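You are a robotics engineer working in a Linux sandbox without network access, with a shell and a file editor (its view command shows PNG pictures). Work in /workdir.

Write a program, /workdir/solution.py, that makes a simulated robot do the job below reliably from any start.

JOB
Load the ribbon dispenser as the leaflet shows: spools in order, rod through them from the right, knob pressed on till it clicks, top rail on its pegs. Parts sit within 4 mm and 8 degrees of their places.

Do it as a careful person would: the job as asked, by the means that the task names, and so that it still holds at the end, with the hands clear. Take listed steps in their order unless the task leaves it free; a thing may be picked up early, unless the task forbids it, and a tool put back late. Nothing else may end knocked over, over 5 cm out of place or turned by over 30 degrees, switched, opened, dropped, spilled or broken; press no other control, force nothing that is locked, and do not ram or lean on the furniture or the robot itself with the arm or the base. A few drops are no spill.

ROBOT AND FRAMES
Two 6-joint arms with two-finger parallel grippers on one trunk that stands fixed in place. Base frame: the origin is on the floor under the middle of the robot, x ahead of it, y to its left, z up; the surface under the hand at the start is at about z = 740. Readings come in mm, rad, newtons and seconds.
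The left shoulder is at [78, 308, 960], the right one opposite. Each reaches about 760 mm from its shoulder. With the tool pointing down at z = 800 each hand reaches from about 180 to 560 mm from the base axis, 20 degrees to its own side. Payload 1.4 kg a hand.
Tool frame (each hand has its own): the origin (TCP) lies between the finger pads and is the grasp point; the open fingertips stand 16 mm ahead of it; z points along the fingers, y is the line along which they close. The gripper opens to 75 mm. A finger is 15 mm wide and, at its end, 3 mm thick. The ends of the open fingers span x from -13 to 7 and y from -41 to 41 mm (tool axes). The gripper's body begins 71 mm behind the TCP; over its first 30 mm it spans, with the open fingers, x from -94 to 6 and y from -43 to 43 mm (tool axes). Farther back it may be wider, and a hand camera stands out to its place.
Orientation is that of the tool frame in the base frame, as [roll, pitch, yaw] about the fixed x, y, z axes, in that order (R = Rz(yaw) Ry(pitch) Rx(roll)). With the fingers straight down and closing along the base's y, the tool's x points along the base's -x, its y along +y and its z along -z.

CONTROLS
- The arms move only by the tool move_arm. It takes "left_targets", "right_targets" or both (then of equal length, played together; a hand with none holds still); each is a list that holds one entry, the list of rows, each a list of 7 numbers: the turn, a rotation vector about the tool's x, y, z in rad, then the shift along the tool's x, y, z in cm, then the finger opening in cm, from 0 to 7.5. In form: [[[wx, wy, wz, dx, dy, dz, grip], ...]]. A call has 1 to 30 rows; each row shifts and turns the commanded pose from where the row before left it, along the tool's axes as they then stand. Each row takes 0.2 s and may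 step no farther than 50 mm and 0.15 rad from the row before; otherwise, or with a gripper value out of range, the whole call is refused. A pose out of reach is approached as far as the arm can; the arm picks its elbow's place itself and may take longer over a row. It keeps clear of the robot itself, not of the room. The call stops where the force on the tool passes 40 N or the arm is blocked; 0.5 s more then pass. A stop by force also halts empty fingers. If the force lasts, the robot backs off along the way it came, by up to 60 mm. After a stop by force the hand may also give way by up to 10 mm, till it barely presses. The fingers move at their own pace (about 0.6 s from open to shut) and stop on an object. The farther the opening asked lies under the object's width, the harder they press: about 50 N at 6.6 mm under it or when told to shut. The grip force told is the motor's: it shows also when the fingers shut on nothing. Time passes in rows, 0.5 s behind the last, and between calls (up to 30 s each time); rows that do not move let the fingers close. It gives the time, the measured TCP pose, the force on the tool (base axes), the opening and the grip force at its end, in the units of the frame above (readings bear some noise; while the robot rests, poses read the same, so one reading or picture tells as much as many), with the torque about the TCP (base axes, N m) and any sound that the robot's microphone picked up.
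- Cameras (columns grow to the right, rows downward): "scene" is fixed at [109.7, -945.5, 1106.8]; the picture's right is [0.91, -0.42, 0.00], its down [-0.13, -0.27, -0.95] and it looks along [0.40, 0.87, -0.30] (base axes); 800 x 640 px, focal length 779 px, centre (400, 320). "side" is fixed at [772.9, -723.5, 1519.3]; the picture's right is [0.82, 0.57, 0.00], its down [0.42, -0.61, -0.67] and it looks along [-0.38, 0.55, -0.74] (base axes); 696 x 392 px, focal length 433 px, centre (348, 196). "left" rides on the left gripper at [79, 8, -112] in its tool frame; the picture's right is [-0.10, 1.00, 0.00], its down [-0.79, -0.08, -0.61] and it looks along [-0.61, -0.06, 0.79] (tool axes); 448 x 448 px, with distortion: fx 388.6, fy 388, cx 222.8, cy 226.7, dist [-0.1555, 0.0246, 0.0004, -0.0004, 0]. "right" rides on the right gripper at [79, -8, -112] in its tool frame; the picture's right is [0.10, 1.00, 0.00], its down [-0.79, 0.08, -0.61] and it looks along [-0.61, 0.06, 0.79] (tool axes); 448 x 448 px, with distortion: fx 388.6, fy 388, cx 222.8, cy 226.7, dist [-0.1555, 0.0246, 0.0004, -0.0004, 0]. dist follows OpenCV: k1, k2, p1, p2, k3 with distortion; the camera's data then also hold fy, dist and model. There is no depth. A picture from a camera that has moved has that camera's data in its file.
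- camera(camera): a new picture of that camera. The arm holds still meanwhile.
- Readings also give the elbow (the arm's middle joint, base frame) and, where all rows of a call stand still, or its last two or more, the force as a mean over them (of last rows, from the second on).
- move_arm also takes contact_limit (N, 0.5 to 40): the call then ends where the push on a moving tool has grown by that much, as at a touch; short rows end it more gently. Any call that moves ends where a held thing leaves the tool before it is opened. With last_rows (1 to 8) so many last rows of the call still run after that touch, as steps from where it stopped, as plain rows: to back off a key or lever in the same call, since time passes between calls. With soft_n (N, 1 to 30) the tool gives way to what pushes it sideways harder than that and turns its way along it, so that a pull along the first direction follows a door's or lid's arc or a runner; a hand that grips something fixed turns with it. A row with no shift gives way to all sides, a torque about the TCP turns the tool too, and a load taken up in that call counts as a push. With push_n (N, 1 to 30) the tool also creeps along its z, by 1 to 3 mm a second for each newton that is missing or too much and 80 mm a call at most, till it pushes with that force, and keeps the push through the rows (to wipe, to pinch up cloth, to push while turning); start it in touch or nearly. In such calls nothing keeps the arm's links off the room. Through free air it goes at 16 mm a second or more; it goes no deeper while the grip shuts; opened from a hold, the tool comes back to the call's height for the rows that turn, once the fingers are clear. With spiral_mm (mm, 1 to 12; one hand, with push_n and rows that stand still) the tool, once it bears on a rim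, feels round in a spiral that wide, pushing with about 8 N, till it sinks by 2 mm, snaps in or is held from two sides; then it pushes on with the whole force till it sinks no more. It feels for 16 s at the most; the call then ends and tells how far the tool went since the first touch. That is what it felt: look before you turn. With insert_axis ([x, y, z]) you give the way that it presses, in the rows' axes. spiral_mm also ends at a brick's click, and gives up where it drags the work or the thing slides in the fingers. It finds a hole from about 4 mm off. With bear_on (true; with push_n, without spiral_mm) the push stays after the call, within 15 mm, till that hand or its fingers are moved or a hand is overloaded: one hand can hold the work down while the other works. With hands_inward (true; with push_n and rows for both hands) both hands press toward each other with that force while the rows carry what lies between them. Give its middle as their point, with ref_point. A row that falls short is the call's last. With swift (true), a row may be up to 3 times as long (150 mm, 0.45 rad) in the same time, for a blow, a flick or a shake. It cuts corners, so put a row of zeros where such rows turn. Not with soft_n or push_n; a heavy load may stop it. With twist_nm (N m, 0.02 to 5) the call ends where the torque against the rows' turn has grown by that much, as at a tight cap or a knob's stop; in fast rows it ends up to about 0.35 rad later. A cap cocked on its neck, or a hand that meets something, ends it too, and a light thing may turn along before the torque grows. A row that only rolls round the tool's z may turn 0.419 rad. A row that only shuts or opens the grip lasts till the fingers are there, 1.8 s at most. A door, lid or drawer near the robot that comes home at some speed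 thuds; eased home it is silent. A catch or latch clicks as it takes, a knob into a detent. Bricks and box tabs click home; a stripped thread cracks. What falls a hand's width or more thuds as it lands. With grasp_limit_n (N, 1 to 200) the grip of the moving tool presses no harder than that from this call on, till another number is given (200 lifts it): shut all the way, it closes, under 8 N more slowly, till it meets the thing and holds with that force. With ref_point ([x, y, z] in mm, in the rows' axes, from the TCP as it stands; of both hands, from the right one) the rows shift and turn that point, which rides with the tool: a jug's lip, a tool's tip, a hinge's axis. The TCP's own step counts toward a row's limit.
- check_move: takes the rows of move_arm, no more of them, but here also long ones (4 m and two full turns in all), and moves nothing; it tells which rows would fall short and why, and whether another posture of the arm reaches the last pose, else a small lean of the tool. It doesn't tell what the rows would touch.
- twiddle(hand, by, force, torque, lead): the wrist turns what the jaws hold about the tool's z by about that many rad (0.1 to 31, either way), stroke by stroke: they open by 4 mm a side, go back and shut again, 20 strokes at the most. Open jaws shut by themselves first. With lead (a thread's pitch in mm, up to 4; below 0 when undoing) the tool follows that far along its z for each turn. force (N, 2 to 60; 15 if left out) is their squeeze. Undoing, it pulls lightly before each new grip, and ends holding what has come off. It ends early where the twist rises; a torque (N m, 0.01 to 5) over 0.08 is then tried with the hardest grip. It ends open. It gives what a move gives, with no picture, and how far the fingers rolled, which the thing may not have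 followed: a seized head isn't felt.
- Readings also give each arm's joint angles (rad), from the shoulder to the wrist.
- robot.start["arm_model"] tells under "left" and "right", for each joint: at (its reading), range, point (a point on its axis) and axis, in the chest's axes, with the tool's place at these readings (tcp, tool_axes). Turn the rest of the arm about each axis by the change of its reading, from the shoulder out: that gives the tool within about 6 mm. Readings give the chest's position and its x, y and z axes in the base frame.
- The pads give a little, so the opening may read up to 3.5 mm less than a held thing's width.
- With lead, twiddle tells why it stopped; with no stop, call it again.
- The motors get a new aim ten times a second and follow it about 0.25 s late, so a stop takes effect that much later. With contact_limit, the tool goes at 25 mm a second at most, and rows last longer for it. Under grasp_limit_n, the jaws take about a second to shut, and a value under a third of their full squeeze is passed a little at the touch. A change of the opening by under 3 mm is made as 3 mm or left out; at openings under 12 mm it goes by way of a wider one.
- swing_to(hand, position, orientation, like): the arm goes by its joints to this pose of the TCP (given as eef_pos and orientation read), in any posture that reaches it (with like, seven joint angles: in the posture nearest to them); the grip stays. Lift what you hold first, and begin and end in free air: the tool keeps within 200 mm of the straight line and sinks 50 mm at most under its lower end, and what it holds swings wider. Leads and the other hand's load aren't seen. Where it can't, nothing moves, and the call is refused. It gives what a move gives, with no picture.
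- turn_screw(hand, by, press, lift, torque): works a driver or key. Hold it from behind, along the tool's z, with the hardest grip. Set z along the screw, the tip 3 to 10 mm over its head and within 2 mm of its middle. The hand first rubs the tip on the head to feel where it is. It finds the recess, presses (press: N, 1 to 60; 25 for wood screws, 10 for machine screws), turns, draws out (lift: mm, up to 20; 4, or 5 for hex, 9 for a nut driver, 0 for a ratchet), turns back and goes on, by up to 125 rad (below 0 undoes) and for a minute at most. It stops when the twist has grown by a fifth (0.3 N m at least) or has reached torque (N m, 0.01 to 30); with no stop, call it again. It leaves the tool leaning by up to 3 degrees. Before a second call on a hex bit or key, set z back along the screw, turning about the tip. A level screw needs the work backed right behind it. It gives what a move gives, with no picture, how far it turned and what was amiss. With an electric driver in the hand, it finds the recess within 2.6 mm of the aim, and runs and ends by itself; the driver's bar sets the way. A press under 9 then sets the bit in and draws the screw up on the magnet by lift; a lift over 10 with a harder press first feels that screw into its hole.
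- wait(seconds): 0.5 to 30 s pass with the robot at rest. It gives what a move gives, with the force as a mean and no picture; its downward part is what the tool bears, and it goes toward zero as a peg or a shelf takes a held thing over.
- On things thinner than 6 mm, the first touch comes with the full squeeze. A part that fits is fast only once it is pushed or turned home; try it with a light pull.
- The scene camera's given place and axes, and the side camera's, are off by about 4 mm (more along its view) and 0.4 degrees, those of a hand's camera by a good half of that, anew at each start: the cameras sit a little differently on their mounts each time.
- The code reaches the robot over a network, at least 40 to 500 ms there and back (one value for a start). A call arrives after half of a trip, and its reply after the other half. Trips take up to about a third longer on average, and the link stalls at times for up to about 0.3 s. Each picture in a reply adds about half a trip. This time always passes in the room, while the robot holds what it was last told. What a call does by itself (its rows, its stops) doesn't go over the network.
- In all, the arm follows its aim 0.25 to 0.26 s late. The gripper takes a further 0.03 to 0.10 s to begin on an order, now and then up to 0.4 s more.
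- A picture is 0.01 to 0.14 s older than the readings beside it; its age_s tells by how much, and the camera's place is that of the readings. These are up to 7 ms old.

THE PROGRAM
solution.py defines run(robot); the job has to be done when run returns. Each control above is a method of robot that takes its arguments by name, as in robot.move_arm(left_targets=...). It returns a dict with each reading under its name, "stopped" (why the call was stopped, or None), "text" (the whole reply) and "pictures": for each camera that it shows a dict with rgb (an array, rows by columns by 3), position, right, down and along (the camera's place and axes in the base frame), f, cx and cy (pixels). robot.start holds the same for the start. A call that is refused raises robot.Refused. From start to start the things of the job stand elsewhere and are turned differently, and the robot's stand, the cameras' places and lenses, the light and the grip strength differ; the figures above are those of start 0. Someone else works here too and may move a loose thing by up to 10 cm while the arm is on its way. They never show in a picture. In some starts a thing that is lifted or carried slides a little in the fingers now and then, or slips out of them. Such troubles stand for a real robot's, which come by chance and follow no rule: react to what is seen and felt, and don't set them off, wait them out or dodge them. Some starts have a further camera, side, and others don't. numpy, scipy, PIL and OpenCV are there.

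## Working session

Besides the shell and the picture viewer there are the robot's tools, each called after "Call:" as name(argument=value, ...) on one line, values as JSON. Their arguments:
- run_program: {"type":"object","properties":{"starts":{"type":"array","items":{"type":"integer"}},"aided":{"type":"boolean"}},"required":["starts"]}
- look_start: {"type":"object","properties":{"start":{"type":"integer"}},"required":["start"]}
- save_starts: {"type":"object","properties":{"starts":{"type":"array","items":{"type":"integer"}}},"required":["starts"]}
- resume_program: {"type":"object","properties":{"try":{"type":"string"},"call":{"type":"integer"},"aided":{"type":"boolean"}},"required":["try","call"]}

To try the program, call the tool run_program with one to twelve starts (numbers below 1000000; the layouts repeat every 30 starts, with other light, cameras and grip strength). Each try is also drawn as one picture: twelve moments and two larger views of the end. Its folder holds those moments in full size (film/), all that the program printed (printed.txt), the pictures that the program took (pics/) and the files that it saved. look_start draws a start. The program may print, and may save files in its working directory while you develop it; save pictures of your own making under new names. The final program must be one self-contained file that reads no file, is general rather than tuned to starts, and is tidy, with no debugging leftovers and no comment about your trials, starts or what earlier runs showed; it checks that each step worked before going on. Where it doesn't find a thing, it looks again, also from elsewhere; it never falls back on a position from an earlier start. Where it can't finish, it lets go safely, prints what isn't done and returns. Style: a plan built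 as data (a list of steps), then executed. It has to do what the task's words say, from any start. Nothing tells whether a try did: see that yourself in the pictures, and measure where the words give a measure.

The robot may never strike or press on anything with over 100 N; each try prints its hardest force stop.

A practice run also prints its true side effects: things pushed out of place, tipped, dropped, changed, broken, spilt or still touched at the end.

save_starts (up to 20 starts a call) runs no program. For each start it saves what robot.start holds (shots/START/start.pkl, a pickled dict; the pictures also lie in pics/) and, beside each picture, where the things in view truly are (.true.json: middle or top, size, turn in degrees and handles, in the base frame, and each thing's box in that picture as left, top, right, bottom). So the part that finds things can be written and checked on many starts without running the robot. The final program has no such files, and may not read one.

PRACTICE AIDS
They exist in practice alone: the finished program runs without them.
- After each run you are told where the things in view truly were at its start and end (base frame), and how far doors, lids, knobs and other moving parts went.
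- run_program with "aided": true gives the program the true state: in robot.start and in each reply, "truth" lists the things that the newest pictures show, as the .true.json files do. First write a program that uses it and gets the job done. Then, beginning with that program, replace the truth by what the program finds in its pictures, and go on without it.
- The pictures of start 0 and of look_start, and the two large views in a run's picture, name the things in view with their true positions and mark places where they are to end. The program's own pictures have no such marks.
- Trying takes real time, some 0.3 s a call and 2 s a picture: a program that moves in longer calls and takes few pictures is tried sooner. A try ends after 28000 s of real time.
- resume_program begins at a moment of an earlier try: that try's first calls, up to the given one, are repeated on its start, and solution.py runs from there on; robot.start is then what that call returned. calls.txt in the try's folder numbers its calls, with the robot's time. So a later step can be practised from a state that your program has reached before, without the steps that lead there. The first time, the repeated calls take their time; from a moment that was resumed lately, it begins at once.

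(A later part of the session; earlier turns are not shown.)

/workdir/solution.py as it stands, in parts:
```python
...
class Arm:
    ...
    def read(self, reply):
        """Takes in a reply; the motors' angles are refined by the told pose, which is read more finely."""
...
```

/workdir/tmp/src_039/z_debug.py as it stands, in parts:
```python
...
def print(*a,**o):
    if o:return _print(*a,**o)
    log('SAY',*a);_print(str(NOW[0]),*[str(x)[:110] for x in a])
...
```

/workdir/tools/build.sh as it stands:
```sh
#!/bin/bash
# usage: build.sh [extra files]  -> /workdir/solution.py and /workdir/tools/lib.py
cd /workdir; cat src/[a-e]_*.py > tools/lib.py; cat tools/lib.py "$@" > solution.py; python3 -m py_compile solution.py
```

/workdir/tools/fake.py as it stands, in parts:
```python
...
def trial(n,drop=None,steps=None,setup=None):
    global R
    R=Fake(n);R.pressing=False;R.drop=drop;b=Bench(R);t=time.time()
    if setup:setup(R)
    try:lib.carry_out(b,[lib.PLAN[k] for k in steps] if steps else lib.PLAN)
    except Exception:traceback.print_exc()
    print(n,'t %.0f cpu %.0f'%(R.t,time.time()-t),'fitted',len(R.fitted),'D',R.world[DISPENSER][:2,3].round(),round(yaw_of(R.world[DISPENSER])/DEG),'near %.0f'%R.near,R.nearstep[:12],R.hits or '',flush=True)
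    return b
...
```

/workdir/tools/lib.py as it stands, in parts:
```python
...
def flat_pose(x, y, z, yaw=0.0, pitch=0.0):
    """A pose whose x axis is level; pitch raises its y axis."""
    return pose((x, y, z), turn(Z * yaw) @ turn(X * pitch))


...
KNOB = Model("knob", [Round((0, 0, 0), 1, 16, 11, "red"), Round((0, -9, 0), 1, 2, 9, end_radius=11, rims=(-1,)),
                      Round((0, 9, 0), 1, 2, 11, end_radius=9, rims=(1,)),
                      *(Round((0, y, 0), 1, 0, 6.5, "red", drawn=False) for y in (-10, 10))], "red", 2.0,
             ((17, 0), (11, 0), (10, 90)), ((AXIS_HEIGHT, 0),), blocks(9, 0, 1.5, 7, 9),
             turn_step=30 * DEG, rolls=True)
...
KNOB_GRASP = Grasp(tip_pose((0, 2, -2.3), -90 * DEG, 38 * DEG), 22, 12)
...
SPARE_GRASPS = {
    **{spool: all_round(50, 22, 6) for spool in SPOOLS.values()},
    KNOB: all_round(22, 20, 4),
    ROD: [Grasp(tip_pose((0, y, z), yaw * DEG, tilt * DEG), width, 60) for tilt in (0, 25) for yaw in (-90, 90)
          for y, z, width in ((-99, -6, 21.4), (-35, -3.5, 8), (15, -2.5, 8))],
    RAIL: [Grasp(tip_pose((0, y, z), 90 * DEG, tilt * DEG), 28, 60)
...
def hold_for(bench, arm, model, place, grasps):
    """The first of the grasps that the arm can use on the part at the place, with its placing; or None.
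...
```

```bash
cd /workdir && cat src/b_vision.py
```

```text
# ------------------------------------------------------------------------------ the parts and the hand

BOARD_HALF = np.array([160.0, 380.0])
BOARD_TOP, BOARD_THICKNESS = 746.0, 6.0
WALL = 640.0
GRID = 25.4
CELLS = GRID * np.mgrid[-2:3, -2:3, 0:1].reshape(3, -1).T

AXIS_HEIGHT = 40.6
PLATE_INSIDE, PLATE_OUTSIDE = 79.5, 91.5
PEG_PLACE = 85.5
SLOT_PITCH = 27.0
SPOOL_RADIUS = 25.0
ROD_TIP, ROD_MIDDLE, KNOB_ON_ROD = 110.0, -2.5, 108.0
ROD_OUTSIDE = -PLATE_OUTSIDE - 25
RAIL_HEIGHT = 78.5

# How far a guess may be off along and about x, y and z: for a part that rests in a known way, for one that
# lies anyhow, and for one that sits in the dispenser.
LEVEL = [8, 8, 0.3, 0.005, 0.005, 0.15]
ASKEW = [8, 8, 3, 0.08, 0.08, 0.15]
SEATED = [1, 3, 0.3, 0.005, 0.005, 0.05]
SLIDES = tuple(pose(shift * Y) for shift in (-16, -7, 7, 16))
CANTS = tuple(pose(-2.4 * Z, turn(Y * angle * DEG)) for angle in (-34, -23, -16, 16, 23, 34))
ALL_CHANNELS = np.eye(3, dtype=np.float32)
REDNESS = np.float32([[1.0], [-0.5], [-0.5]])


def ground(points):
    """The height of what lies under the points: the board's top or, beyond its edge, the table's."""
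    return -BOARD_THICKNESS * (np.abs(points)[..., :2] > BOARD_HALF).any(-1)


@dataclass(eq=False)
class Model:
    """A part, with its long axis along y.

    rests lists the heights of its middle and the pitches (degrees) with which it may lie, first in its holder
    and then on the bare board; perches those on top of the dispenser.  Its edges are sought in the given mix
    of colour channels.  A long part fits fairly well anywhere along its axis, so it is also tried at the slides;
    one that doesn't fit as lying level is tried at the cants, as lying half off its holder.
    """
    name: str
    shapes: list
    colour: str
    spacing: float
    rests: tuple = ((0, 0),)
    perches: tuple = ()
    holder: tuple = ()
    channels: np.ndarray = field(default_factory=lambda: ALL_CHANNELS)
    turn_step: float = 12 * DEG
    turn_span: float = np.pi
    rolls: bool = False
    two_way: bool = False
    slides: tuple = ()
    cants: tuple = ()

    def stances(self, height, pitch):
        span = 0.1 if pitch == 90 else 2 * np.pi if pitch else self.turn_span
        return [flat_pose(0, 0, height, yaw, pitch * DEG) for yaw in np.arange(0, span - 0.01, self.turn_step)]

    @cached_property
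    def surface(self):
        """Points on the coloured shapes, their normals and their colours."""
        patches = [(points, normals, [shape.colour] * len(points)) for shape in self.shapes if shape.colour
                   for points, normals in shape.surface(2 * self.spacing)]
        return [np.concatenate(part) for part in zip(*patches)]


def blocks(x, y, half_x, half_y, top):
    """A holder: two blocks on the board, one at x, y and one opposite."""
    return [Box((k * x - half_x, k * y - half_y, 0), (k * x + half_x, k * y + half_y, top)) for k in (-1, 1)]


def spool_model(colour):
    shapes = [Round((0, 0, 0), 1, 19.2, 23.5, colour, rims=())]
    for side in (-1, 1):
        shapes += [Round((0, side * 10.35, 0), 1, 1.4, SPOOL_RADIUS, "wood"),
                   Round((0, side * 11.06, 0), 1, 0, 22, "wood", drawn=False),
                   Round((0, side * 11.06, 0), 1, 0, 15, colour, drawn=False),
                   *(Round((0, side * 11.06, 0), 1, 0, radius) for radius in (7.8, 11, 19))]
    return Model(f"{colour} spool", shapes, colour, 3.5,
                 ((27.6, 0), (25, 0), (11, 90), (16.5, 77), (24.5, 50), (27, 25)),
                 ((AXIS_HEIGHT, 0), (54, 0), (52, 35), (41, 90), (84, 30)), blocks(17.5, 0, 1.5, 12, 9),
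                 turn_step=30 * DEG, rolls=True, two_way=True)


def dispenser_model():
    shapes = [Box((-40, -95, 0), (40, 95, 13.6), "cream")]
    shapes += [Box((-29.8, k * SLOT_PITCH - 1.35, 13.6), (29.8, k * SLOT_PITCH + 1.35, 29.6), "wood")
               for k in range(-2, 3)]
    for side in (-1, 1):
        near, far = sorted((side * PLATE_INSIDE, side * PLATE_OUTSIDE))
        shapes += [Box((-31.9, near, 13.6), (31.9, far, 73.8), "cream"),
                   Round((0, side * PEG_PLACE, 79), 2, 10, 3, rims=()),
                   Round((0, near, AXIS_HEIGHT), 1, 0, 9.5), Round((0, far, AXIS_HEIGHT), 1, 0, 9.5),
                   Round((side * 18, 0, 18), 1, 2 * PLATE_INSIDE, 4, "wood", rims=())]
    return Model("dispenser", shapes, "cream", 5.0)


DISPENSER = dispenser_model()
ROD = Model("rod", [Round((0, -99, 0), 1, 18, 10.7, "black"), Round((0, 3, 0), 1, 186, 4, "wood", rims=()),
                    Round((0, 104, 0), 1, 8, 2.8, "wood", rims=()), Round((0, 109.6, 0), 1, 0, 1.7),
                    Round((0, -110, 0), 1, 0, 8.5)], "wood", 3.0, ((20, 0), (7.5, -2)), ((39, 1), (30, 7)),
            blocks(0, 70, 10.5, 3, 23), turn_step=6 * DEG, turn_span=2 * np.pi, rolls=True, slides=SLIDES)
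KNOB = Model("knob", [Round((0, 0, 0), 1, 16, 11, "red"), Round((0, -9, 0), 1, 2, 9, end_radius=11, rims=(-1,)),
                      Round((0, 9, 0), 1, 2, 11, end_radius=9, rims=(1,)),
                      *(Round((0, y, 0), 1, 0, 6.5, "red", drawn=False) for y in (-10, 10))], "red", 2.0,
             ((17, 0), (11, 0), (10, 90)), ((AXIS_HEIGHT, 0),), blocks(9, 0, 1.5, 7, 9),
             turn_step=30 * DEG, rolls=True)
RAIL = Model("rail", [Box((-14, -98, -4.5), (14, 98, 4.5), "red"), Round((0, -PEG_PLACE, 4.5), 2, 0, 3.5),
                      Round((0, PEG_PLACE, 4.5), 2, 0, 3.5)], "red", 3.0, ((11.4, 0), (4.5, 0)),
             ((RAIL_HEIGHT, 0), (89, 0), (70, 0)), blocks(0, 60, 11, 3, 7), REDNESS, two_way=True,
             slides=SLIDES, cants=CANTS)

# A finger's outline as its hand's camera sees it, from the wedge round the tip to the back of the finger:
# tool x, distance outward from the gripping face, tool z.
FINGER = np.array([(-60, 2.6, -41), (-41.0, 1.75, -24.1), (-26.8, 0.8, -8.7), (-19.4, 0.3, -1.2),
                   (-12.7, 0.2, 7.0), (-5.2, 0.25, 15.5), (5.5, 0.2, 15.9), (6.3, 2.8, 14.9), (6.3, 5.3, 2.2),
                   (6.3, 8.5, -14.0), (6.3, 10.3, -19.0), (6.3, 15.1, -30.6), (6.3, 21.8, -45.8),
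                   (6.3, 27, -57), (6.3, 27, -75), (-40, 3, -70)])

# Points on the outer edge of the finger's heel, which that camera doesn't see.
FINGER_HEEL = [*np.linspace((-27, 7, -9), (-60, 20, -41), 7), *np.linspace((-66, 22, -46), (-92, 27, -60), 5),
               (-97, 3, -60)]


def finger(side, opening):
    return FINGER * (1, side, 1) + side * opening / 2 * Y


def hand_points(opening):
    """Points on the outside of a hand, in its tool frame: the fingers, the gripper's body, the wrist, the camera."""
    shares = spread(0, 1, 0.25)[:, None, None]
    fingers = [(outline[:-1] + shares * np.diff(outline, axis=0)).reshape(-1, 3)
               for outline in (finger(-1, opening), finger(1, opening))]
    body = np.mgrid[-94:7:10, -43:44:21.5, -71:-70].reshape(3, -1).T
    wrist = [(32 * np.cos(angle) - 45, 32 * np.sin(angle), z) for angle in np.arange(8) * np.pi / 4
             for z in range(-85, -190, -11)]
    camera = [(x, y, z) for x, z in ((62, -125), (79, -112), (96, -99), (110, -117)) for y in range(-30, 31, 10)]
    heels = [(x, side * (opening / 2 + out), z) for side in (-1, 1) for x, out, z in FINGER_HEEL]
    return np.vstack([*fingers, heels, body, wrist, camera])


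@dataclass
class FingerEnds:
    opening: float
    drawn: bool = True
    colour: str = None

    def edges(self, eye, spacing):
        for side in (-1, 1):
            corners = finger(side, self.opening)[1:13]
            for a, b in zip(corners, corners[1:]):
                share = spread(0, 1, spacing / norm(b - a))[:, None]
                yield a + share * (b - a), np.tile(unit(b - a), (len(share), 1))

    def blocks(self, points, eye):
        return np.zeros(len(points), bool)


# ------------------------------------------------------------------------------------------- pictures

# log(R/G) and log(B/G) against the board's grey, their spreads, and the range of log brightness.
COLOURS = {
    "cream": (0.09, -0.13, 0.06, 0.07, -0.9, 9), "wood": (0.22, -0.32, 0.08, 0.11, -1.2, 9),
    "red": (1.2, 0.06, 0.4, 0.2, -9, 9), "pink": (0.43, 0.08, 0.13, 0.1, -0.45, 9),
    "green": (-0.32, -0.46, 0.18, 0.18, -9, 9), "blue": (-0.23, 0.42, 0.15, 0.18, -9, 9),
    "yellow": (0.24, -1.15, 0.15, 0.35, -9, 9), "white": (0.06, -0.07, 0.07, 0.08, 0.1, 9),
    "black": (0.09, -0.05, 0.09, 0.1, -9, -0.3),
}


class View:
    """A picture with its camera.  T is the camera's pose, first as told and then in the board's frame."""

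    def __init__(self, picture):
        self.rgb = np.asarray(picture["rgb"], np.float32)
        self.size = np.array(self.rgb.shape[1::-1])
        self.focal = np.array([picture["f"], picture.get("fy", picture["f"])], float)
        self.centre = np.array([picture["cx"], picture["cy"]]) - 0.5
        self.dist = np.array(picture.get("dist", np.zeros(5)), float)
        axes = np.array([picture["right"], picture["down"], picture["along"]]).T
        self.T = pose(picture["position"], turn(rotvec(axes)))
        self.clear = np.ones(self.rgb.shape[:2], bool)
        self.grey = np.log([140.0, 140.0, 140.0])
        self.maps = {}

    @property
    def eye(self):
        return self.T[:3, 3]

    def pixels(self, local):
        x, y = (local[..., k] / np.maximum(local[..., 2], 1) for k in (0, 1))
        k1, k2, p1, p2, k3 = self.dist
        r = np.minimum(x * x + y * y, 1.5)
        radial = 1 + r * (k1 + r * (k2 + r * k3))
        return np.stack([x * radial + 2 * p1 * x * y + p2 * (r + 2 * x * x),
                         y * radial + p1 * (r + 2 * y * y) + 2 * p2 * x * y], -1) * self.focal + self.centre

    def project(self, points):
        """The pixels of points, and which of them lie in the picture and clear of the camera's own hand."""
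        local = (points - self.eye) @ self.T[:3, :3]
        uv = self.pixels(local)
        inside = (local[..., 2] > 30) & (uv > 4).all(-1) & (uv < self.size - 5).all(-1)
        return uv, inside & self.pick(self.clear, uv)

    def pick(self, image, uv):
        at = np.clip(uv + 0.5, 0, self.size - 1).astype(int)
        return image[at[..., 1], at[..., 0]]

    def rays(self, uv):
        K = np.array([[self.focal[0], 0, self.centre[0]], [0, self.focal[1], self.centre[1]], [0, 0, 1]])
        flat = cv2.undistortPointsIter(np.asarray(uv, float).reshape(-1, 1, 2), K, self.dist, None, None,
                                       (cv2.TERM_CRITERIA_COUNT, 12, 0))[:, 0]
        return np.c_[flat, np.ones(len(flat))]

    def mask_hand(self, mount, opening):
        """Marks the pixels that the camera's own hand covers."""
        covered = np.zeros(self.clear.shape, np.uint8)
        body = np.array([(x, y, z) for x, z in ((-8, -52), (20, -100)) for y in np.linspace(-70, 70, 8)])
        body[8:] = body[:7:-1]
        for outline in (finger(-1, opening), finger(1, opening), body):
            cv2.fillPoly(covered, [np.round(self.pixels(apply(inverse(mount), outline))).astype(np.int32)], 1)
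        self.clear = cv2.dilate(covered, np.ones((9, 9))) == 0

    def mask_balls(self, centres, radius):
        """Marks the pixels that balls round the centres cover."""
        covered, local = np.zeros(self.clear.shape, np.uint8), apply(inverse(self.T), centres)
        for (u, v), depth in zip(self.pixels(local), local[:, 2]):
            if depth > radius:
                cv2.circle(covered, (int(u), int(v)), int(self.focal[0] * radius / depth), 1, -1)
        self.clear = covered == 0

    def balance(self):
        """Takes the board's colour, if it shows, as the reference for all others."""
        spots = np.mgrid[-150:151:8, -370:371:8, 0:1].reshape(3, -1).T
        uv, ok = self.project(spots)
        if ok.sum() > 30:
            logs = np.log(self.pick(cv2.blur(self.rgb, (3, 3)), uv[ok]) + 10)
            tint = logs - logs.mean(1, keepdims=True)
            bluest = tint[:, 2] - tint[:, 0] >= np.percentile(tint[:, 2] - tint[:, 0], 50)
            self.grey = np.median(tint[bluest], 0) + np.percentile(logs[bluest].mean(1), 60)
            self.maps = {}

    def likeness(self, colour):
        """How much each pixel looks like the named colour, from 0 to 1."""
        if colour not in self.maps:
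            logs = np.log(cv2.GaussianBlur(self.rgb, (0, 0), 0.8) + 10) - self.grey
            a, b, spread_a, spread_b, darkest, brightest = COLOURS[colour]
            level = logs.mean(2)
            far = (((logs[..., 0] - logs[..., 1] - a) / spread_a) ** 2
                   + ((logs[..., 2] - logs[..., 1] - b) / spread_b) ** 2
                   + ((level - np.clip(level, darkest, brightest)) / 0.12) ** 2)
            self.maps[colour] = (1 / (1 + (far / 2.5) ** 3)).astype(np.float32)
        return self.maps[colour]


# ------------------------------------------------------------------- a camera's pose from the board's grid

def grid_marks(view):
    """Points on thin, faintly bright lines, and the lines' directions there."""
    level = np.log(view.rgb.mean(2) + 20)
    angles = np.arange(12) * np.pi / 12
    rows, columns = np.mgrid[-10:11, -10:11]
    ridge, offset = [], []
    for c, s in zip(np.cos(angles), np.sin(angles)):
        kernel = np.exp(-(columns * c + rows * s) ** 2 / 1.6 - (rows * c - columns * s) ** 2 / 32)
        smooth = cv2.filter2D(level, -1, kernel / kernel.sum(), borderType=cv2.BORDER_REPLICATE)
        a, b, near_a, near_b = (cv2.warpAffine(smooth, np.float32([[1, 0, -d * c], [0, 1, -d * s]]),
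                                               level.shape[::-1], borderMode=cv2.BORDER_REPLICATE)
                                for d in (3, -3, 1, -1))
        ridge.append(smooth - (a + b) / 2 - np.abs(a - b) / 2)
        offset.append((near_a - near_b) / 2 / np.maximum(2 * smooth - near_a - near_b, 1e-6))
    ridge = np.array(ridge)
    best = ridge.argmax(0)
    offset = np.take_along_axis(np.array(offset), best[None], 0)[0]
    soft = cv2.GaussianBlur(view.rgb, (0, 0), 1.5)
    plain = cv2.morphologyEx(np.log(soft.mean(2) + 20), cv2.MORPH_GRADIENT, np.ones((7, 7))) < 0.22
    grain = cv2.blur(np.abs(cv2.GaussianBlur(level, (0, 0), 0.8) - cv2.GaussianBlur(level, (0, 0), 2)), (21, 21))
    ok = ((ridge.max(0) > np.clip(1.6 * grain, 0.012, 0.024)) & (np.abs(offset) < 0.6) & plain & view.clear
          & (np.ptp(soft, axis=2) < 0.25 * (soft.max(2) + 10)))
    ok[:5] = ok[-5:] = ok[:, :5] = ok[:, -5:] = False
    _, labels, stats, _ = cv2.connectedComponentsWithStats(ok.astype(np.uint8))
    v, u = np.nonzero(ok & (stats[:, 2:4].max(1) >= 9)[labels])
    best = best[v, u]
    before, top, after = (ridge[(best + k) % 12, v, u] for k in (-1, 0, 1))
    angle = angles[best] + np.pi / 24 * (after - before) / np.maximum(2 * top - before - after, 1e-6)
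    across = np.c_[np.cos(angles[best]), np.sin(angles[best])]
    return np.c_[u, v] + offset[v, u, None] * across, np.c_[-np.sin(angle), np.cos(angle)]


def level_with_grid(T, planes):
    """Turns the camera till the planes through its marks hold the grid's two directions."""
< truncated lines 297-313 >
...y[np.arange(len(way)), family] / -way[:, 2]
        waves = np.array([np.exp(2j * np.pi / GRID * heights[:, None] * slope[family == k]).sum(1) for k in (0, 1)])
        best = np.abs(waves).sum(0).argmax()
        shift = wrapped(-np.angle(waves[:, best]) / (2 * np.pi) * GRID - T[:2, 3], GRID)
        trials.append((np.abs(waves[:, best]).sum(), shifted(leaned, np.r_[shift, heights[best] - T[2, 3]])))
    return max(trials, key=lambda trial: trial[0])[1]


def snap_to_grid(view, T, rays, family, prior, information):
    """Least squares of the marks against the grid; gives the pose, its information and the marks that agree."""
    index = np.arange(len(rays))
    for scale in (4, 3, 2, 1.5, 1, 0.7, 0.7, 0.7):
        way = rays @ T[:3, :3].T
        reach = -T[2, 3] / way[:, 2]
        normal = np.eye(3)[family]
        normal[:, 2] = -way[index, family] / way[:, 2]
        pixel = view.focal[0] / reach / np.linalg.norm(normal, axis=1)
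        error = wrapped(T[family, 3] + way[index, family] * reach, GRID) * pixel
        J = np.c_[normal, np.cross(way * reach[:, None], normal)] * pixel[:, None]
        weight = 0.5 / (1 + (error / scale) ** 2) ** 2
        H = J.T @ (J * weight[:, None]) + information
        T = nudged(T, np.linalg.solve(H, information @ gap(T, prior) - J.T @ (weight * error)))
    return T, H, np.abs(error) < 1


def outline_points(inset):
    """Points round the board, inset from its edge, and the axis that each one's edge lies across."""
    points, across = [], []
    for axis in (0, 1):
        for side in (-1, 1):
            along = spread(25 - BOARD_HALF[1 - axis], BOARD_HALF[1 - axis] - 25, 8)[:, None]
            points.append(side * (BOARD_HALF[axis] - inset) * np.eye(3)[axis] + along * np.eye(3)[1 - axis])
            across += [axis] * len(along)
    return np.vstack(points), np.array(across)


def outline_votes(view, shifts):
    """For each shift of the board and each point of its outline: 1 where the picture shows dark board inside and
    light table outside, -0.5 where it shows the same on both sides."""
    level = cv2.GaussianBlur(view.rgb.mean(2), (0, 0), 1)
    (inner, inner_ok), (outer, outer_ok) = (view.project(outline_points(inset)[0] + shifts[:, None])
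                                            for inset in (5, -9))
    inner, outer = view.pick(level, inner), view.pick(level, outer)
    return (inner_ok & outer_ok & (inner > 45)) * ((outer > 1.3 * inner) - 0.5 * (np.abs(outer - inner) < 0.1 * inner))


def pose_from_grid(view, covariance):
    """Corrects view.T by the grid.  Gives the covariance left, or None where too little of the grid shows."""
    prior, information = view.T, np.linalg.inv(covariance)
    uv, direction = grid_marks(view)
    if len(uv) < 120:
        return None
    rays = view.rays(uv)
    planes = unit(np.cross(rays, view.rays(uv + direction)))
    fits = []
    for afresh in (False, True):
        T = level_with_grid(prior, planes) if afresh else prior
        normals, way = np.abs(planes @ T[:3, :3].T), rays @ T[:3, :3].T
        spots = T[:2, 3] - way[:, :2] * T[2, 3] / np.minimum(way[:, 2:], -0.1)
        usable = (normals[:, :2].min(1) < 0.15) & (way[:, 2] < -0.25) & (np.abs(spots) < BOARD_HALF + 20).all(1)
        family = normals[usable, :2].argmax(1)
        if usable.sum() < 100:
            continue
        if afresh:
            T = phase_with_grid(T, rays[usable], family)
        T, H, agree = snap_to_grid(view, T, rays[usable], family, T, 0.05 * information)
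        if agree.mean() > 0.55 and min(agree[family == k].sum() for k in (0, 1)) > 25:
            fits.append((agree.sum(), T, H, rays[usable], family))
        if agree.mean() > 0.85 and fits:
            break
    if not fits:
        return None
    _, view.T, H, rays, family = max(fits, key=lambda fit: fit[0])
    misses = gap(prior, view.T) + np.c_[CELLS, 0 * CELLS]
    doubt = np.einsum("ij,jk,ik->i", misses, np.linalg.inv(covariance + np.linalg.inv(H)), misses)
    cell = CELLS[(doubt - outline_votes(view, -CELLS).sum(1) / 2).argmin()]
    T, H, agree = snap_to_grid(view, shifted(view.T, cell), rays, family, prior, information)
    view.T = T if agree.mean() > 0.5 else prior
    return np.linalg.inv(H) if agree.mean() > 0.5 else None


def find_board(view):
    """The board's pose in the base frame from a fixed camera's picture, or None."""
    told, trials = view.T, []
    shifts = np.mgrid[250:620:6, -350:250:6, 0:1].reshape(3, -1).T
    across = outline_points(0)[1]
    for yaw in np.arange(-12, 13, 1.5) * DEG:
        frame = flat_pose(0, 0, BOARD_TOP, yaw)
        view.T = inverse(frame) @ told
        votes = outline_votes(view, shifts) > 0
        score = np.sqrt(votes[:, across == 0].sum(1)) + np.sqrt(votes[:, across == 1].sum(1))
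        trials.append((score.max(), frame @ pose(shifts[score >= score.max() - 0.05].mean(0))))
    view.T = told
    score, board = max(trials, key=lambda trial: trial[0])
    return board if score > 9 else None


# ---------------------------------------------------------------------------------- finding and measuring

def thinned(points, count):
    return points[np.linspace(0, len(points) - 1, min(count, len(points))).astype(int)]


def colour_samples(model, eye):
    """Points that should show each of the model's colours to this eye, and points beside the model."""
    points, normals, colours = model.surface
    facing, alone = (unit(eye - points) * normals).sum(1), [(model.shapes, np.eye(4))]
    front = thinned(np.nonzero(facing > 0.3)[0], 260)
    beside = thinned((points + 6 * normals)[np.abs(facing) < 0.5], 160)
    shown = ~hidden(np.vstack([points[front], beside + 300 * unit(beside - eye)]), eye, alone)
    front, beside = front[shown[:len(front)]], beside[shown[len(front):]]
    groups = {None: beside, **{colour: points[front[colours[front] == colour]] for colour in set(colours[front])}}
    return {colour: thinned(part, 45) for colour, part in groups.items() if len(part)}


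def colour_scores(model, views, R, centres, others=(), in_sight=0.6):
    """How well the model, turned by R and put at each of the centres, matches the colours in the views.

    It counts against a place where less than the share in_sight of a colour can be seen.
    """
    sums, counts = {}, {}
    probes = thinned(centres, 20)[:, None] + thinned(model.surface[0], 30) @ R.T
    for view in views:
        if not view.project(probes)[1].any():
            continue
        for colour, points in colour_samples(model, (view.eye - centres.mean(0)) @ R).items():
            spots = (centres[:, None] + points @ R.T).astype(np.float32)
            uv, ok = view.project(spots)
            ok &= ~hidden(spots[0], view.eye, others)
            sums[colour] = sums.get(colour, 0) + (view.pick(view.likeness(colour or model.colour), uv) * ok).mean(1)
            counts[colour] = counts.get(colour, 0) + ok.mean(1)
    shares = {colour: (sums[colour] + 0.01) / np.maximum(counts[colour] + 0.02, in_sight) for colour in sums}
    beside = shares.pop(None, 0)
    if not shares:
        return np.zeros(len(centres))
    return np.prod(list(shares.values()), axis=0) ** (1 / len(shares)) * (1 - 0.8 * beside)


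def search(model, views, stances, middle, half, step, others=()):
    """The free places within half of middle where the model, in one of the stances, best matches the colours."""
    spots = np.array([(middle[0] + x, middle[1] + y, 0) for x in spread(-half[0], half[0], step)
                      for y in spread(-half[1], half[1], step)])
    if stances[0][2, 3] < 29:
        spots = spots[~hidden(spots + Z, 1e5 * Z, others)]
    hits, seen = np.zeros(len(spots)), np.zeros(len(spots))
    for view in views:
        uv, ok = view.project(spots + stances[0][2, 3] * Z)
        hits += ok * view.pick(cv2.dilate(view.likeness(model.colour), np.ones((21, 21))), uv)
        seen += ok
    spots = spots[hits >= 0.4 * np.maximum(seen, 0.1 * (len(spots) > 200))]
    tiles = np.floor((spots[:, :2] - middle[:2] + 60) / 120) @ (1, 100)
    trials = []
    for tile in np.unique(tiles):
        for stance in stances:
            centres = spots[tiles == tile] + stance[2, 3] * Z
            scores = colour_scores(model, views, stance[:3, :3], centres)
            trials += [(scores[k], pose(centres[k], stance[:3, :3])) for k in np.argsort(-scores)[:12]]
    peaks = []
    for _, T in sorted(trials, key=lambda trial: -trial[0]):
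        if len(peaks) < 6 and all(norm(gap(T, peak) * (1, 1, 1, 40, 40, 40)) > 2.2 * step for peak in peaks):
            peaks.append(T)
    return peaks


def edge_offsets(image, uv, normals, reach):
    """How far along each normal the picture's nearest clear edge lies, and whether there is one."""
    steps = np.arange(-reach - 2, reach + 2.01, 0.5)
    profile = 0
    for aside in (-1.5, -0.5, 0.5, 1.5):
        at = ((uv + aside * normals[:, ::-1] * (1, -1))[:, None] + steps[:, None] * normals[:, None]).astype("f4")
        profile = profile + np.atleast_3d(cv2.remap(image, at[..., 0], at[..., 1], cv2.INTER_LINEAR)) / 4
    slope = np.linalg.norm(profile[:, 4:-2] - profile[:, 2:-4], axis=2)
    rise = np.linalg.norm(profile[:, 7:-1] - profile[:, 1:-7], axis=2)
    before, top, after = slope[:, :-2], slope[:, 1:-1], slope[:, 2:]
    merit = ((top >= after) & (top > before) & ((top > 8) | (rise > 12))) * np.minimum(top, 40)
    merit = merit * np.exp(-1.5 * (steps[4:-4] / reach) ** 2)
    best = (np.arange(len(uv)), merit.argmax(1))
    fraction = (after - before)[best] / 4 / np.maximum((2 * top - before - after)[best], 1e-3)
    return steps[4:-4][best[1]] + fraction, merit[best] > 0


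@dataclass
class Fit:
    """A model's pose in some views: support is the share of its edge points that the pictures show, and merit
    that share times the match of the colours.  A fit that lies where the part was expected needs less proof."""
    T: np.ndarray
    support: float
    points: int
    merit: float = 0.0
    as_expected: bool = False

    @property
    def sure(self):
        support = self.support + 0.1 * self.as_expected
        return self.points >= 20 and support >= 0.54 and self.merit >= max(0.03, (0.7 - support) / 0.6)

    @property
    def clear(self):
        return self.merit >= 0.35 and self.support >= 0.72 and self.points >= 50


def fit_edges(model, views, guess, freedom, axes=np.eye(3), others=(), reach=8):
    """Moves the model from the guess till its edges lie on those in the views.

    freedom tells how far the guess may be off along and about the given axes; others may hide the model.
    """
    basis = np.kron(np.eye(2), axes)
    information = basis @ np.diag(1 / np.square(freedom)) @ basis.T
    images = [view.rgb @ model.channels for view in views]
    T, error, count = guess, np.zeros(0), 0
    for span in [r for r in (16, 12, 8, 6, 4, 3, 2, 2) if r <= reach]:
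        rows, offsets, count = [], [], 0
        for view, image in zip(views, images):
            eye = apply(inverse(T), view.eye)
            points, tangents = (np.vstack(part) for part in zip(
                *(edge for shape in model.shapes if shape.drawn for edge in shape.edges(eye, model.spacing))))
            points, tangents = apply(T, points), tangents @ T[:3, :3].T
            uv, ok = view.project(points)
            ok &= ~hidden(points, view.eye, [(model.shapes, T), *others])
            if ok.any():
                points, uv = points[ok], uv[ok]
                normals = unit(view.project(points + 0.1 * tangents[ok])[0] - uv)[:, ::-1] * (1, -1)
                pull = np.stack([((view.project(points + 0.1 * e)[0] - uv) * normals).sum(1) for e in np.eye(3)], 1)
                offset, found = edge_offsets(image, uv, normals, span)
                rows.append(10 * np.c_[pull, np.cross(points - T[:3, 3], pull)][found])
                offsets.append(offset[found])
                count += ok.sum()
        if not rows:
            return Fit(guess, 0.0, 0)
        J, offset, step = np.vstack(rows), np.concatenate(offsets), np.zeros(6)
        for scale in np.array([1.0, 0.6, 0.4, 0.3, 0.3]) * span:
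            weight = 0.5 / (1 + ((offset - J @ step) / scale) ** 2) ** 2
            step = np.linalg.solve(J.T @ (J * weight[:, None]) + information,
                                   J.T @ (weight * offset) + information @ gap(T, guess))
        T, error = nudged(T, step), offset - J @ step
    return Fit(T, float((np.abs(error) < 1).sum() / max(count, 1)), int(count))


def measure(model, views, guess, freedom, others=(), in_sight=0.0, **options):
    """Fits the model near the guess and rates the fit by the colours too."""
    def rated(start):
        fit = fit_edges(model, views, start, freedom, others=others, **options)
        fit.merit = fit.support * colour_scores(model, views, fit.T[:3, :3], fit.T[None, :3, 3], others, in_sight)[0]
        return fit

    first = rated(guess)
    variants = model.slides if first.support > 0.45 and first.merit < 0.8 else ()
    if first.support > 0.25 and not first.sure and guess[2, 3] < model.rests[0][0] + 2:
        variants += model.cants
    more = [rated(first.T @ variant) for variant in variants]
    better = [fit for fit in more if fit.sure and fit.merit > 1.2 * first.merit and fit.points > 0.7 * first.points]
    return max([first, *better], key=lambda fit: fit.merit)


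def find(model, views, rests, middle, half, others=()):
    """The best fit of the model in one of the rests within half of middle; a clear fit ends the search."""
    fits, step = [Fit(np.eye(4), 0.0, 0)], 2 * model.spacing
    for rest in rests:
        stances = model.stances(*rest)
        peaks = search(model, views, stances, middle, half, step, others)
        guesses = [shifted(stance, peak[:3, 3] * (1, 1, 0))
                   for peak in peaks[:1] for stance in stances if len(stances) <= 6]
        for peak in peaks:
            finer = [nudged(peak, np.r_[0, 0, 0, Z * k * model.turn_step / 4]) for k in range(-2, 3)]
            guesses += search(model, views, finer, peak[:3, 3], (step, step), step / 3)[:1]
        freedom = LEVEL if rest == model.rests[0] else ASKEW
        fits += [measure(model, views, guess, freedom, others, 0.6) for guess in guesses]
        if any(fit.clear for fit in fits):
            break
    return max(fits, key=lambda fit: fit.merit)


def camera_mount(view, told, opening):
    """Where a hand's camera truly sits in its tool frame, from the outline of the fingers; or None."""
    placed, clear = view.T, view.clear
    view.T, view.clear = told, np.ones_like(clear)
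    model = Model("fingers", [FingerEnds(opening)], "black", 1.0)
    fits = [fit_edges(model, [view], pose(shift), [4, 4, 4, 0.003, 0.003, 0.003], reach=12)
            for shift in np.vstack([np.zeros(3), 4 * np.eye(3), -4 * np.eye(3)])]
    view.T, view.clear = placed, clear
    best = max(fits, key=lambda fit: fit.support)
    return inverse(best.T) @ told if best.support > 0.6 else None
```

```bash
cd /workdir/tools && export PYTHONPATH=.:$PYTHONPATH && cat fake.py
```

```text
"""kinematic mock: fake.py layouts... [drop=part,x,y,yaw,rest] [rand=seed]"""
import lib
from dbg import *
import traceback
NAMES={'ribbon dispenser':DISPENSER,'spool rod':ROD,'red top rail':RAIL,'red end knob':KNOB,**{c+' satin spool':m for c,m in SPOOLS.items()}}
class Refused(Exception):pass
class V:
    def __init__(s,T):s.T=T;s.eye=T[:3,3]
class Fake:
    Refused=Refused
    def __init__(s,n):
        s.start,th=shot(n);s.B=tpose(th['grey project board'],746);s.world={}
        for k,m in NAMES.items():
            p=apply(inverse(s.B),th[k]['centre'])
            s.world[m]=flat_pose(p[0],p[1],0,np.radians(th[k]['yaw']-th['grey project board']['yaw'])) if m is DISPENSER else flat_pose(*p)
        s.home=dict(s.world);s.cmd={h:read_pose(s.start,h) for h in('left','right')};s.q={h:np.array(s.start[h+'_joint angles']) for h in s.cmd}
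        s.open={h:75. for h in s.cmd};s.held={};s.t=0;s.hits={};s.fitted={};s.drop=None;s.step='';s.near=999;s.calls=0
    def reply(s,stopped=None,text=''):
        r={'stopped':stopped,'text':text}
        for h,T in s.cmd.items():r.update({h+'_eef_pos':T[:3,3],h+'_orientation':Rotation.from_matrix(T[:3,:3]).as_euler('xyz'),h+'_joint angles':s.q[h],h+'_force':[0,0,0],h+'_elbow':[0,0,0],h+'_grip_width':s.open[h]})
        return r
    def hand(s,h):a=s.arms[h];return a.calibration.forward(s.q[h][a.chain.used])[0]
    def wait(s,**k):return s.reply()
    def swing_to(s,**k):return s.reply()
    def move_arm(s,**k):
        s.calls+=1;text=''
        for i in range(len(next(v for n,v in k.items() if 'targ' in n)[0])):
            s.t+=.2
            for h,a in s.arms.items():
                if h+'_targets' not in k:continue
                r=np.array(k[h+'_targets'][0][i]);assert norm(r[3:6])<=5 and norm(r[:3])<=.15 and 0<=r[6]<=7.5
                s.cmd[h]=s.cmd[h]@pose(r[3:6]*10,turn(r[:3]))
                q=solve_joints(a.chain.forward,s.cmd[h],s.q[h][a.chain.used],a.chain.range)
                if q is None:text+='out of reach\n'
                else:s.q[h][a.chain.used]=q
                T=s.hand(h)
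                c=apply(s.cmd[h],HAND_HULL);m=(c[:,0]-np.select([c[:,2]<862,abs(abs(c[:,1])-300)<75],[165,112],50)).min()
                if m<0:s.hits[(s.step,h,'BODY')]=min(round(m),s.hits.get((s.step,h,'BODY'),0))
                if r[6]==0 and h not in s.held and s.open[h]>0:
                    m=min(s.world,key=lambda m:np.linalg.norm(apply(s.world[m],[(0,-99,0),(0,-35,0),(0,15,0)] if m is ROD else [(0,0,20)] if m is DISPENSER else [0*Z])-apply(T,10*Z),axis=1).min())
                    s.held[h]=(m,inverse(T)@s.world[m]);s.held[h][1][1,3]=0;s.open[h]=57 if m is DISPENSER else {ROD:21 if apply(inverse(s.world[ROD]),T[:3,3])[1]<-70 else 7,KNOB:21,RAIL:28}.get(m,21 if abs(s.held[h][1][1,1])>.7 else 49);s.z0=T[2,3]
                elif r[6]>0:
                    if h in s.held:
                        m=s.held.pop(h)[0];W=s.world[m];p=apply(inverse(s.world[DISPENSER]),W[:3,3])
                        if m is DISPENSER:s.world[m]=flat_pose(*W[:2,3],0,yaw_of(W))
                        elif abs(p[0])<5 and abs(p[1])<112 and p[2]>30:
                            y={ROD:-5.5,KNOB:102.5,RAIL:0}.get(m,round((p[1]-13.5)/27)*27+13.5);s.fitted[m]=pose((0,y,78.5 if m is RAIL else 40.6));s.world[m]=s.world[DISPENSER]@s.fitted[m]
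                        else:hh,pp=m.rests[0 if distance(W,s.home[m])<6 else 1];s.world[m]=flat_pose(*W[:2,3],hh,np.arctan2(-W[0,1],W[1,1]),pp*DEG)
                    s.open[h]=r[6]*10
                if h=='right' and s.open[h]==6 and KNOB in s.fitted:
                    y=apply(inverse(s.world[DISPENSER])@T,(6.3,0,11))
                    if y[2]<50 and y[1]+110>s.fitted[ROD][1,3]:
                        for m,o in((ROD,110),(KNOB,218)):s.fitted[m][1,3]=y[1]+o;s.world[m]=s.world[DISPENSER]@s.fitted[m]
                if s.pressing:text+='heard: snap\n'*(i==0);continue
                skip=[]
                if h in s.held:
                    m,ih=s.held[h];s.world[m]=T@ih;skip=[m]
                    if m is DISPENSER:
                        for p,L in s.fitted.items():s.world[p]=s.world[m]@L
                        skip+=list(s.fitted)
                    elif s.drop and s.drop[0] is m and T[2,3]>s.z0+40:
                        s.world[m]=s.drop[1];s.drop=None;del s.held[h];s.open[h]=0;return s.reply('left the tool')
                    pts=apply(s.world[m],m.surface[0])
                    for o,W in s.world.items():
                        if o in skip or (o is DISPENSER and abs(apply(inverse(W),s.world[m][:3,3])[0])<6) or (m is ROD and o in s.fitted) or (m is KNOB and o is ROD):continue
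                        if inside(pts,o,W):s.hits[(s.step,'held '+m.name,o.name)]=1
                if i%2==0:
                    pts=apply(T,hand_points(s.open[h]+2))
                    if (low:=(pts[:,2]-ground(pts)).min())<-2.5:s.hits[(s.step,h,'board')]=round(low)
                    if (far:=max(pts[:,1].max(),apply(T,(-145,0,-250))[1])-668)>0:s.hits[(s.step,h,'WALL')]=max(round(far),s.hits.get((s.step,h,'WALL'),0))
                    for o,W in s.world.items():
                        if o not in skip and inside(pts,o,W):s.hits[(s.step,h,o.name)]=s.hits.get((s.step,h,o.name),0)+1
            if i%3==0 and not s.pressing:
                P=[apply(s.hand(h),np.vstack([hand_points(75)[::3],[(-45,0,-z) for z in(100,150,200)]])) for h in s.cmd];d=cKDTree(P[0]).query(P[1])[0].min()
                if d<s.near:s.near=d;s.nearstep=s.step
        return s.reply(text=text)
def inside(p,o,W):
    if np.linalg.norm(p-W[:3,3],axis=1).min()>125:return False
    p=apply(inverse(W),p)
    for sh in o.shapes:
        if isinstance(sh,Box):
            if ((p>np.add(sh.low,1.5))&(p<np.add(sh.high,-1.5))).all(1).any():return True
        elif sh.length>4:
            d=np.roll(p-sh.centre,-sh.axis,1)
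            if ((abs(d[:,0])<sh.length/2-1.5)&(np.hypot(d[:,1],d[:,2])<sh.radius-1.5)).any():return True
    return False
R=None;VERB=False
def f_measure(m,views,guess,*a,**o):
    W=R.world[m]
    if distance(W,guess)>15:return Fit(guess,0,0)
    ax=W[:3,1]*(np.sign(W[:3,1]@guess[:3,1]) if m.turn_span==np.pi else 1)
    return Fit(pose(W[:3,3],turn(np.cross(guess[:3,1],ax))@guess[:3,:3]),1,100,1) if ax@guess[:3,1]>.9 else Fit(guess,0,0)
def f_find(m,views,rests,mid,half,others=()):
    return Fit(R.world[m],1,100,1) if (abs(R.world[m][:2,3]-mid)<half).all() else Fit(np.eye(4),0,0)
def bearings(b):
    b.board=R.B;b.left,b.right=b.arms=[Arm(R,h,R.B) for h in('left','right')];R.arms={a.name:a for a in b.arms}
    for a in b.arms:a.calibration.state[3]=0
_sq=lib.squeeze_together
def sq(b):R.pressing=True;r=_sq(b);R.pressing=False;return r
_att=lib.attempt
def att(b,st):R.step=st.name;return _att(b,st)
lib.measure=f_measure;lib.find=f_find;lib.camera_mount=lambda *a:None;lib.log=lambda *a:VERB and print(*a);lib.U=U;lib.FRICTION=np.zeros(6)
lib.Arm.look=lambda s:V(s.T@s.mount);lib.Bench.scene=lambda s:None;lib.squeeze_together=sq;lib.attempt=att
lib.label_shows=lambda v,D:apply(inverse(R.world[DISPENSER]),v.eye)[0]<0
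lib.hole_shows=lambda v,F:apply(inverse(R.world[KNOB]),F[:3,3])[1]<0
lib.ribbon_shows=lambda *a:False;lib.PLAN[0].action=bearings;lib.Arm.count_cells=lambda *a:None
def trial(n,drop=None,steps=None,setup=None):
    global R
    R=Fake(n);R.pressing=False;R.drop=drop;b=Bench(R);t=time.time()
    if setup:setup(R)
    try:lib.carry_out(b,[lib.PLAN[k] for k in steps] if steps else lib.PLAN)
    except Exception:traceback.print_exc()
    print(n,'t %.0f cpu %.0f'%(R.t,time.time()-t),'fitted',len(R.fitted),'D',R.world[DISPENSER][:2,3].round(),round(yaw_of(R.world[DISPENSER])/DEG),'near %.0f'%R.near,R.nearstep[:12],R.hits or '',flush=True)
    return b
if __name__=='__main__':
    for n in sys.argv[1:]:trial(int(n))
```

```bash
cd /workdir/tools && export PYTHONPATH=.:$PYTHONPATH && cat > /tmp/kk.py <<'E'
import fake,lib
from fake import *
rng=np.random.default_rng(1)
from collections import Counter
C=Counter()
for n in (0,6,9,24):
    b=trial(n,steps=[0,1])
    for it in range(40):
        zone=it%4
        x,y,yaw={0:(rng.uniform(-170,200),670-11-rng.uniform(4,40),np.pi/2+rng.normal()*.4),1:(rng.uniform(-170,200),rng.uniform(420,600),rng.uniform(0,3.14)),2:(rng.uniform(200,330),rng.uniform(260,450),rng.normal()*.5),3:(rng.uniform(-170,200),rng.uniform(400,640),rng.uniform(0,3.14))}[zone]
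        T=flat_pose(x,y,5,yaw+np.pi*rng.integers(2));b.places[KNOB]=T
        d=bool(hold_for(b,b.left,KNOB,T,[KNOB_GRASP]));s=bool(hold_for(b,b.left,KNOB,T,SPARE_GRASPS[KNOB]))
        C[(zone,d,s)]+=1
print(sorted(C.items()))
E
timeout 550 python3 /tmp/kk.py
```

```text
0 t 15 cpu 0 fitted 0 D [ 30. -23.] 176 near 98 find the par 
6 t 15 cpu 0 fitted 0 D [-53.  14.] -148 near 57 find the par 
9 t 15 cpu 0 fitted 0 D [ 40. -12.] -82 near 97 find the par {('find the parts', 'left', 'WALL'): 13}
24 t 15 cpu 1 fitted 0 D [-23. -65.] -103 near 57 find the par 
[((0, False, False), 23), ((0, False, True), 17), ((1, False, False), 4), ((1, False, True), 27), ((1, True, True), 9), ((2, False, False), 15), ((2, False, True), 21), ((2, True, True), 4), ((3, False, False), 6), ((3, False, True), 25), ((3, True, True), 9)]
```

```bash
cd /workdir && tools/build.sh && awk 'length>120' solution.py | wc -l; python3 -m pyflakes solution.py 2>&1 | head; python3 - <<'E'
import ast,re
s=open('/workdir/solution.py').read()
t=ast.parse(s)
names=set()
for n in ast.walk(t):
    if isinstance(n,(ast.FunctionDef,ast.ClassDef)):names.add(n.name)
for n in t.body:
    if isinstance(n,ast.Assign):
        for x in ast.walk(n):
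            if isinstance(x,ast.Name) and isinstance(x.ctx,ast.Store):names.add(x.id)
print([n for n in names if len(re.findall(r'\b'+n+r'\b',s))<2])
print(re.findall(r'.*(?:open\(|pickle|debug|trial |start \d|run \d).*',s))
E
cp solution.py tmp/solution_042_clean.py
```

```text
0
python3.13: No module named pyflakes
['run']
[]
```

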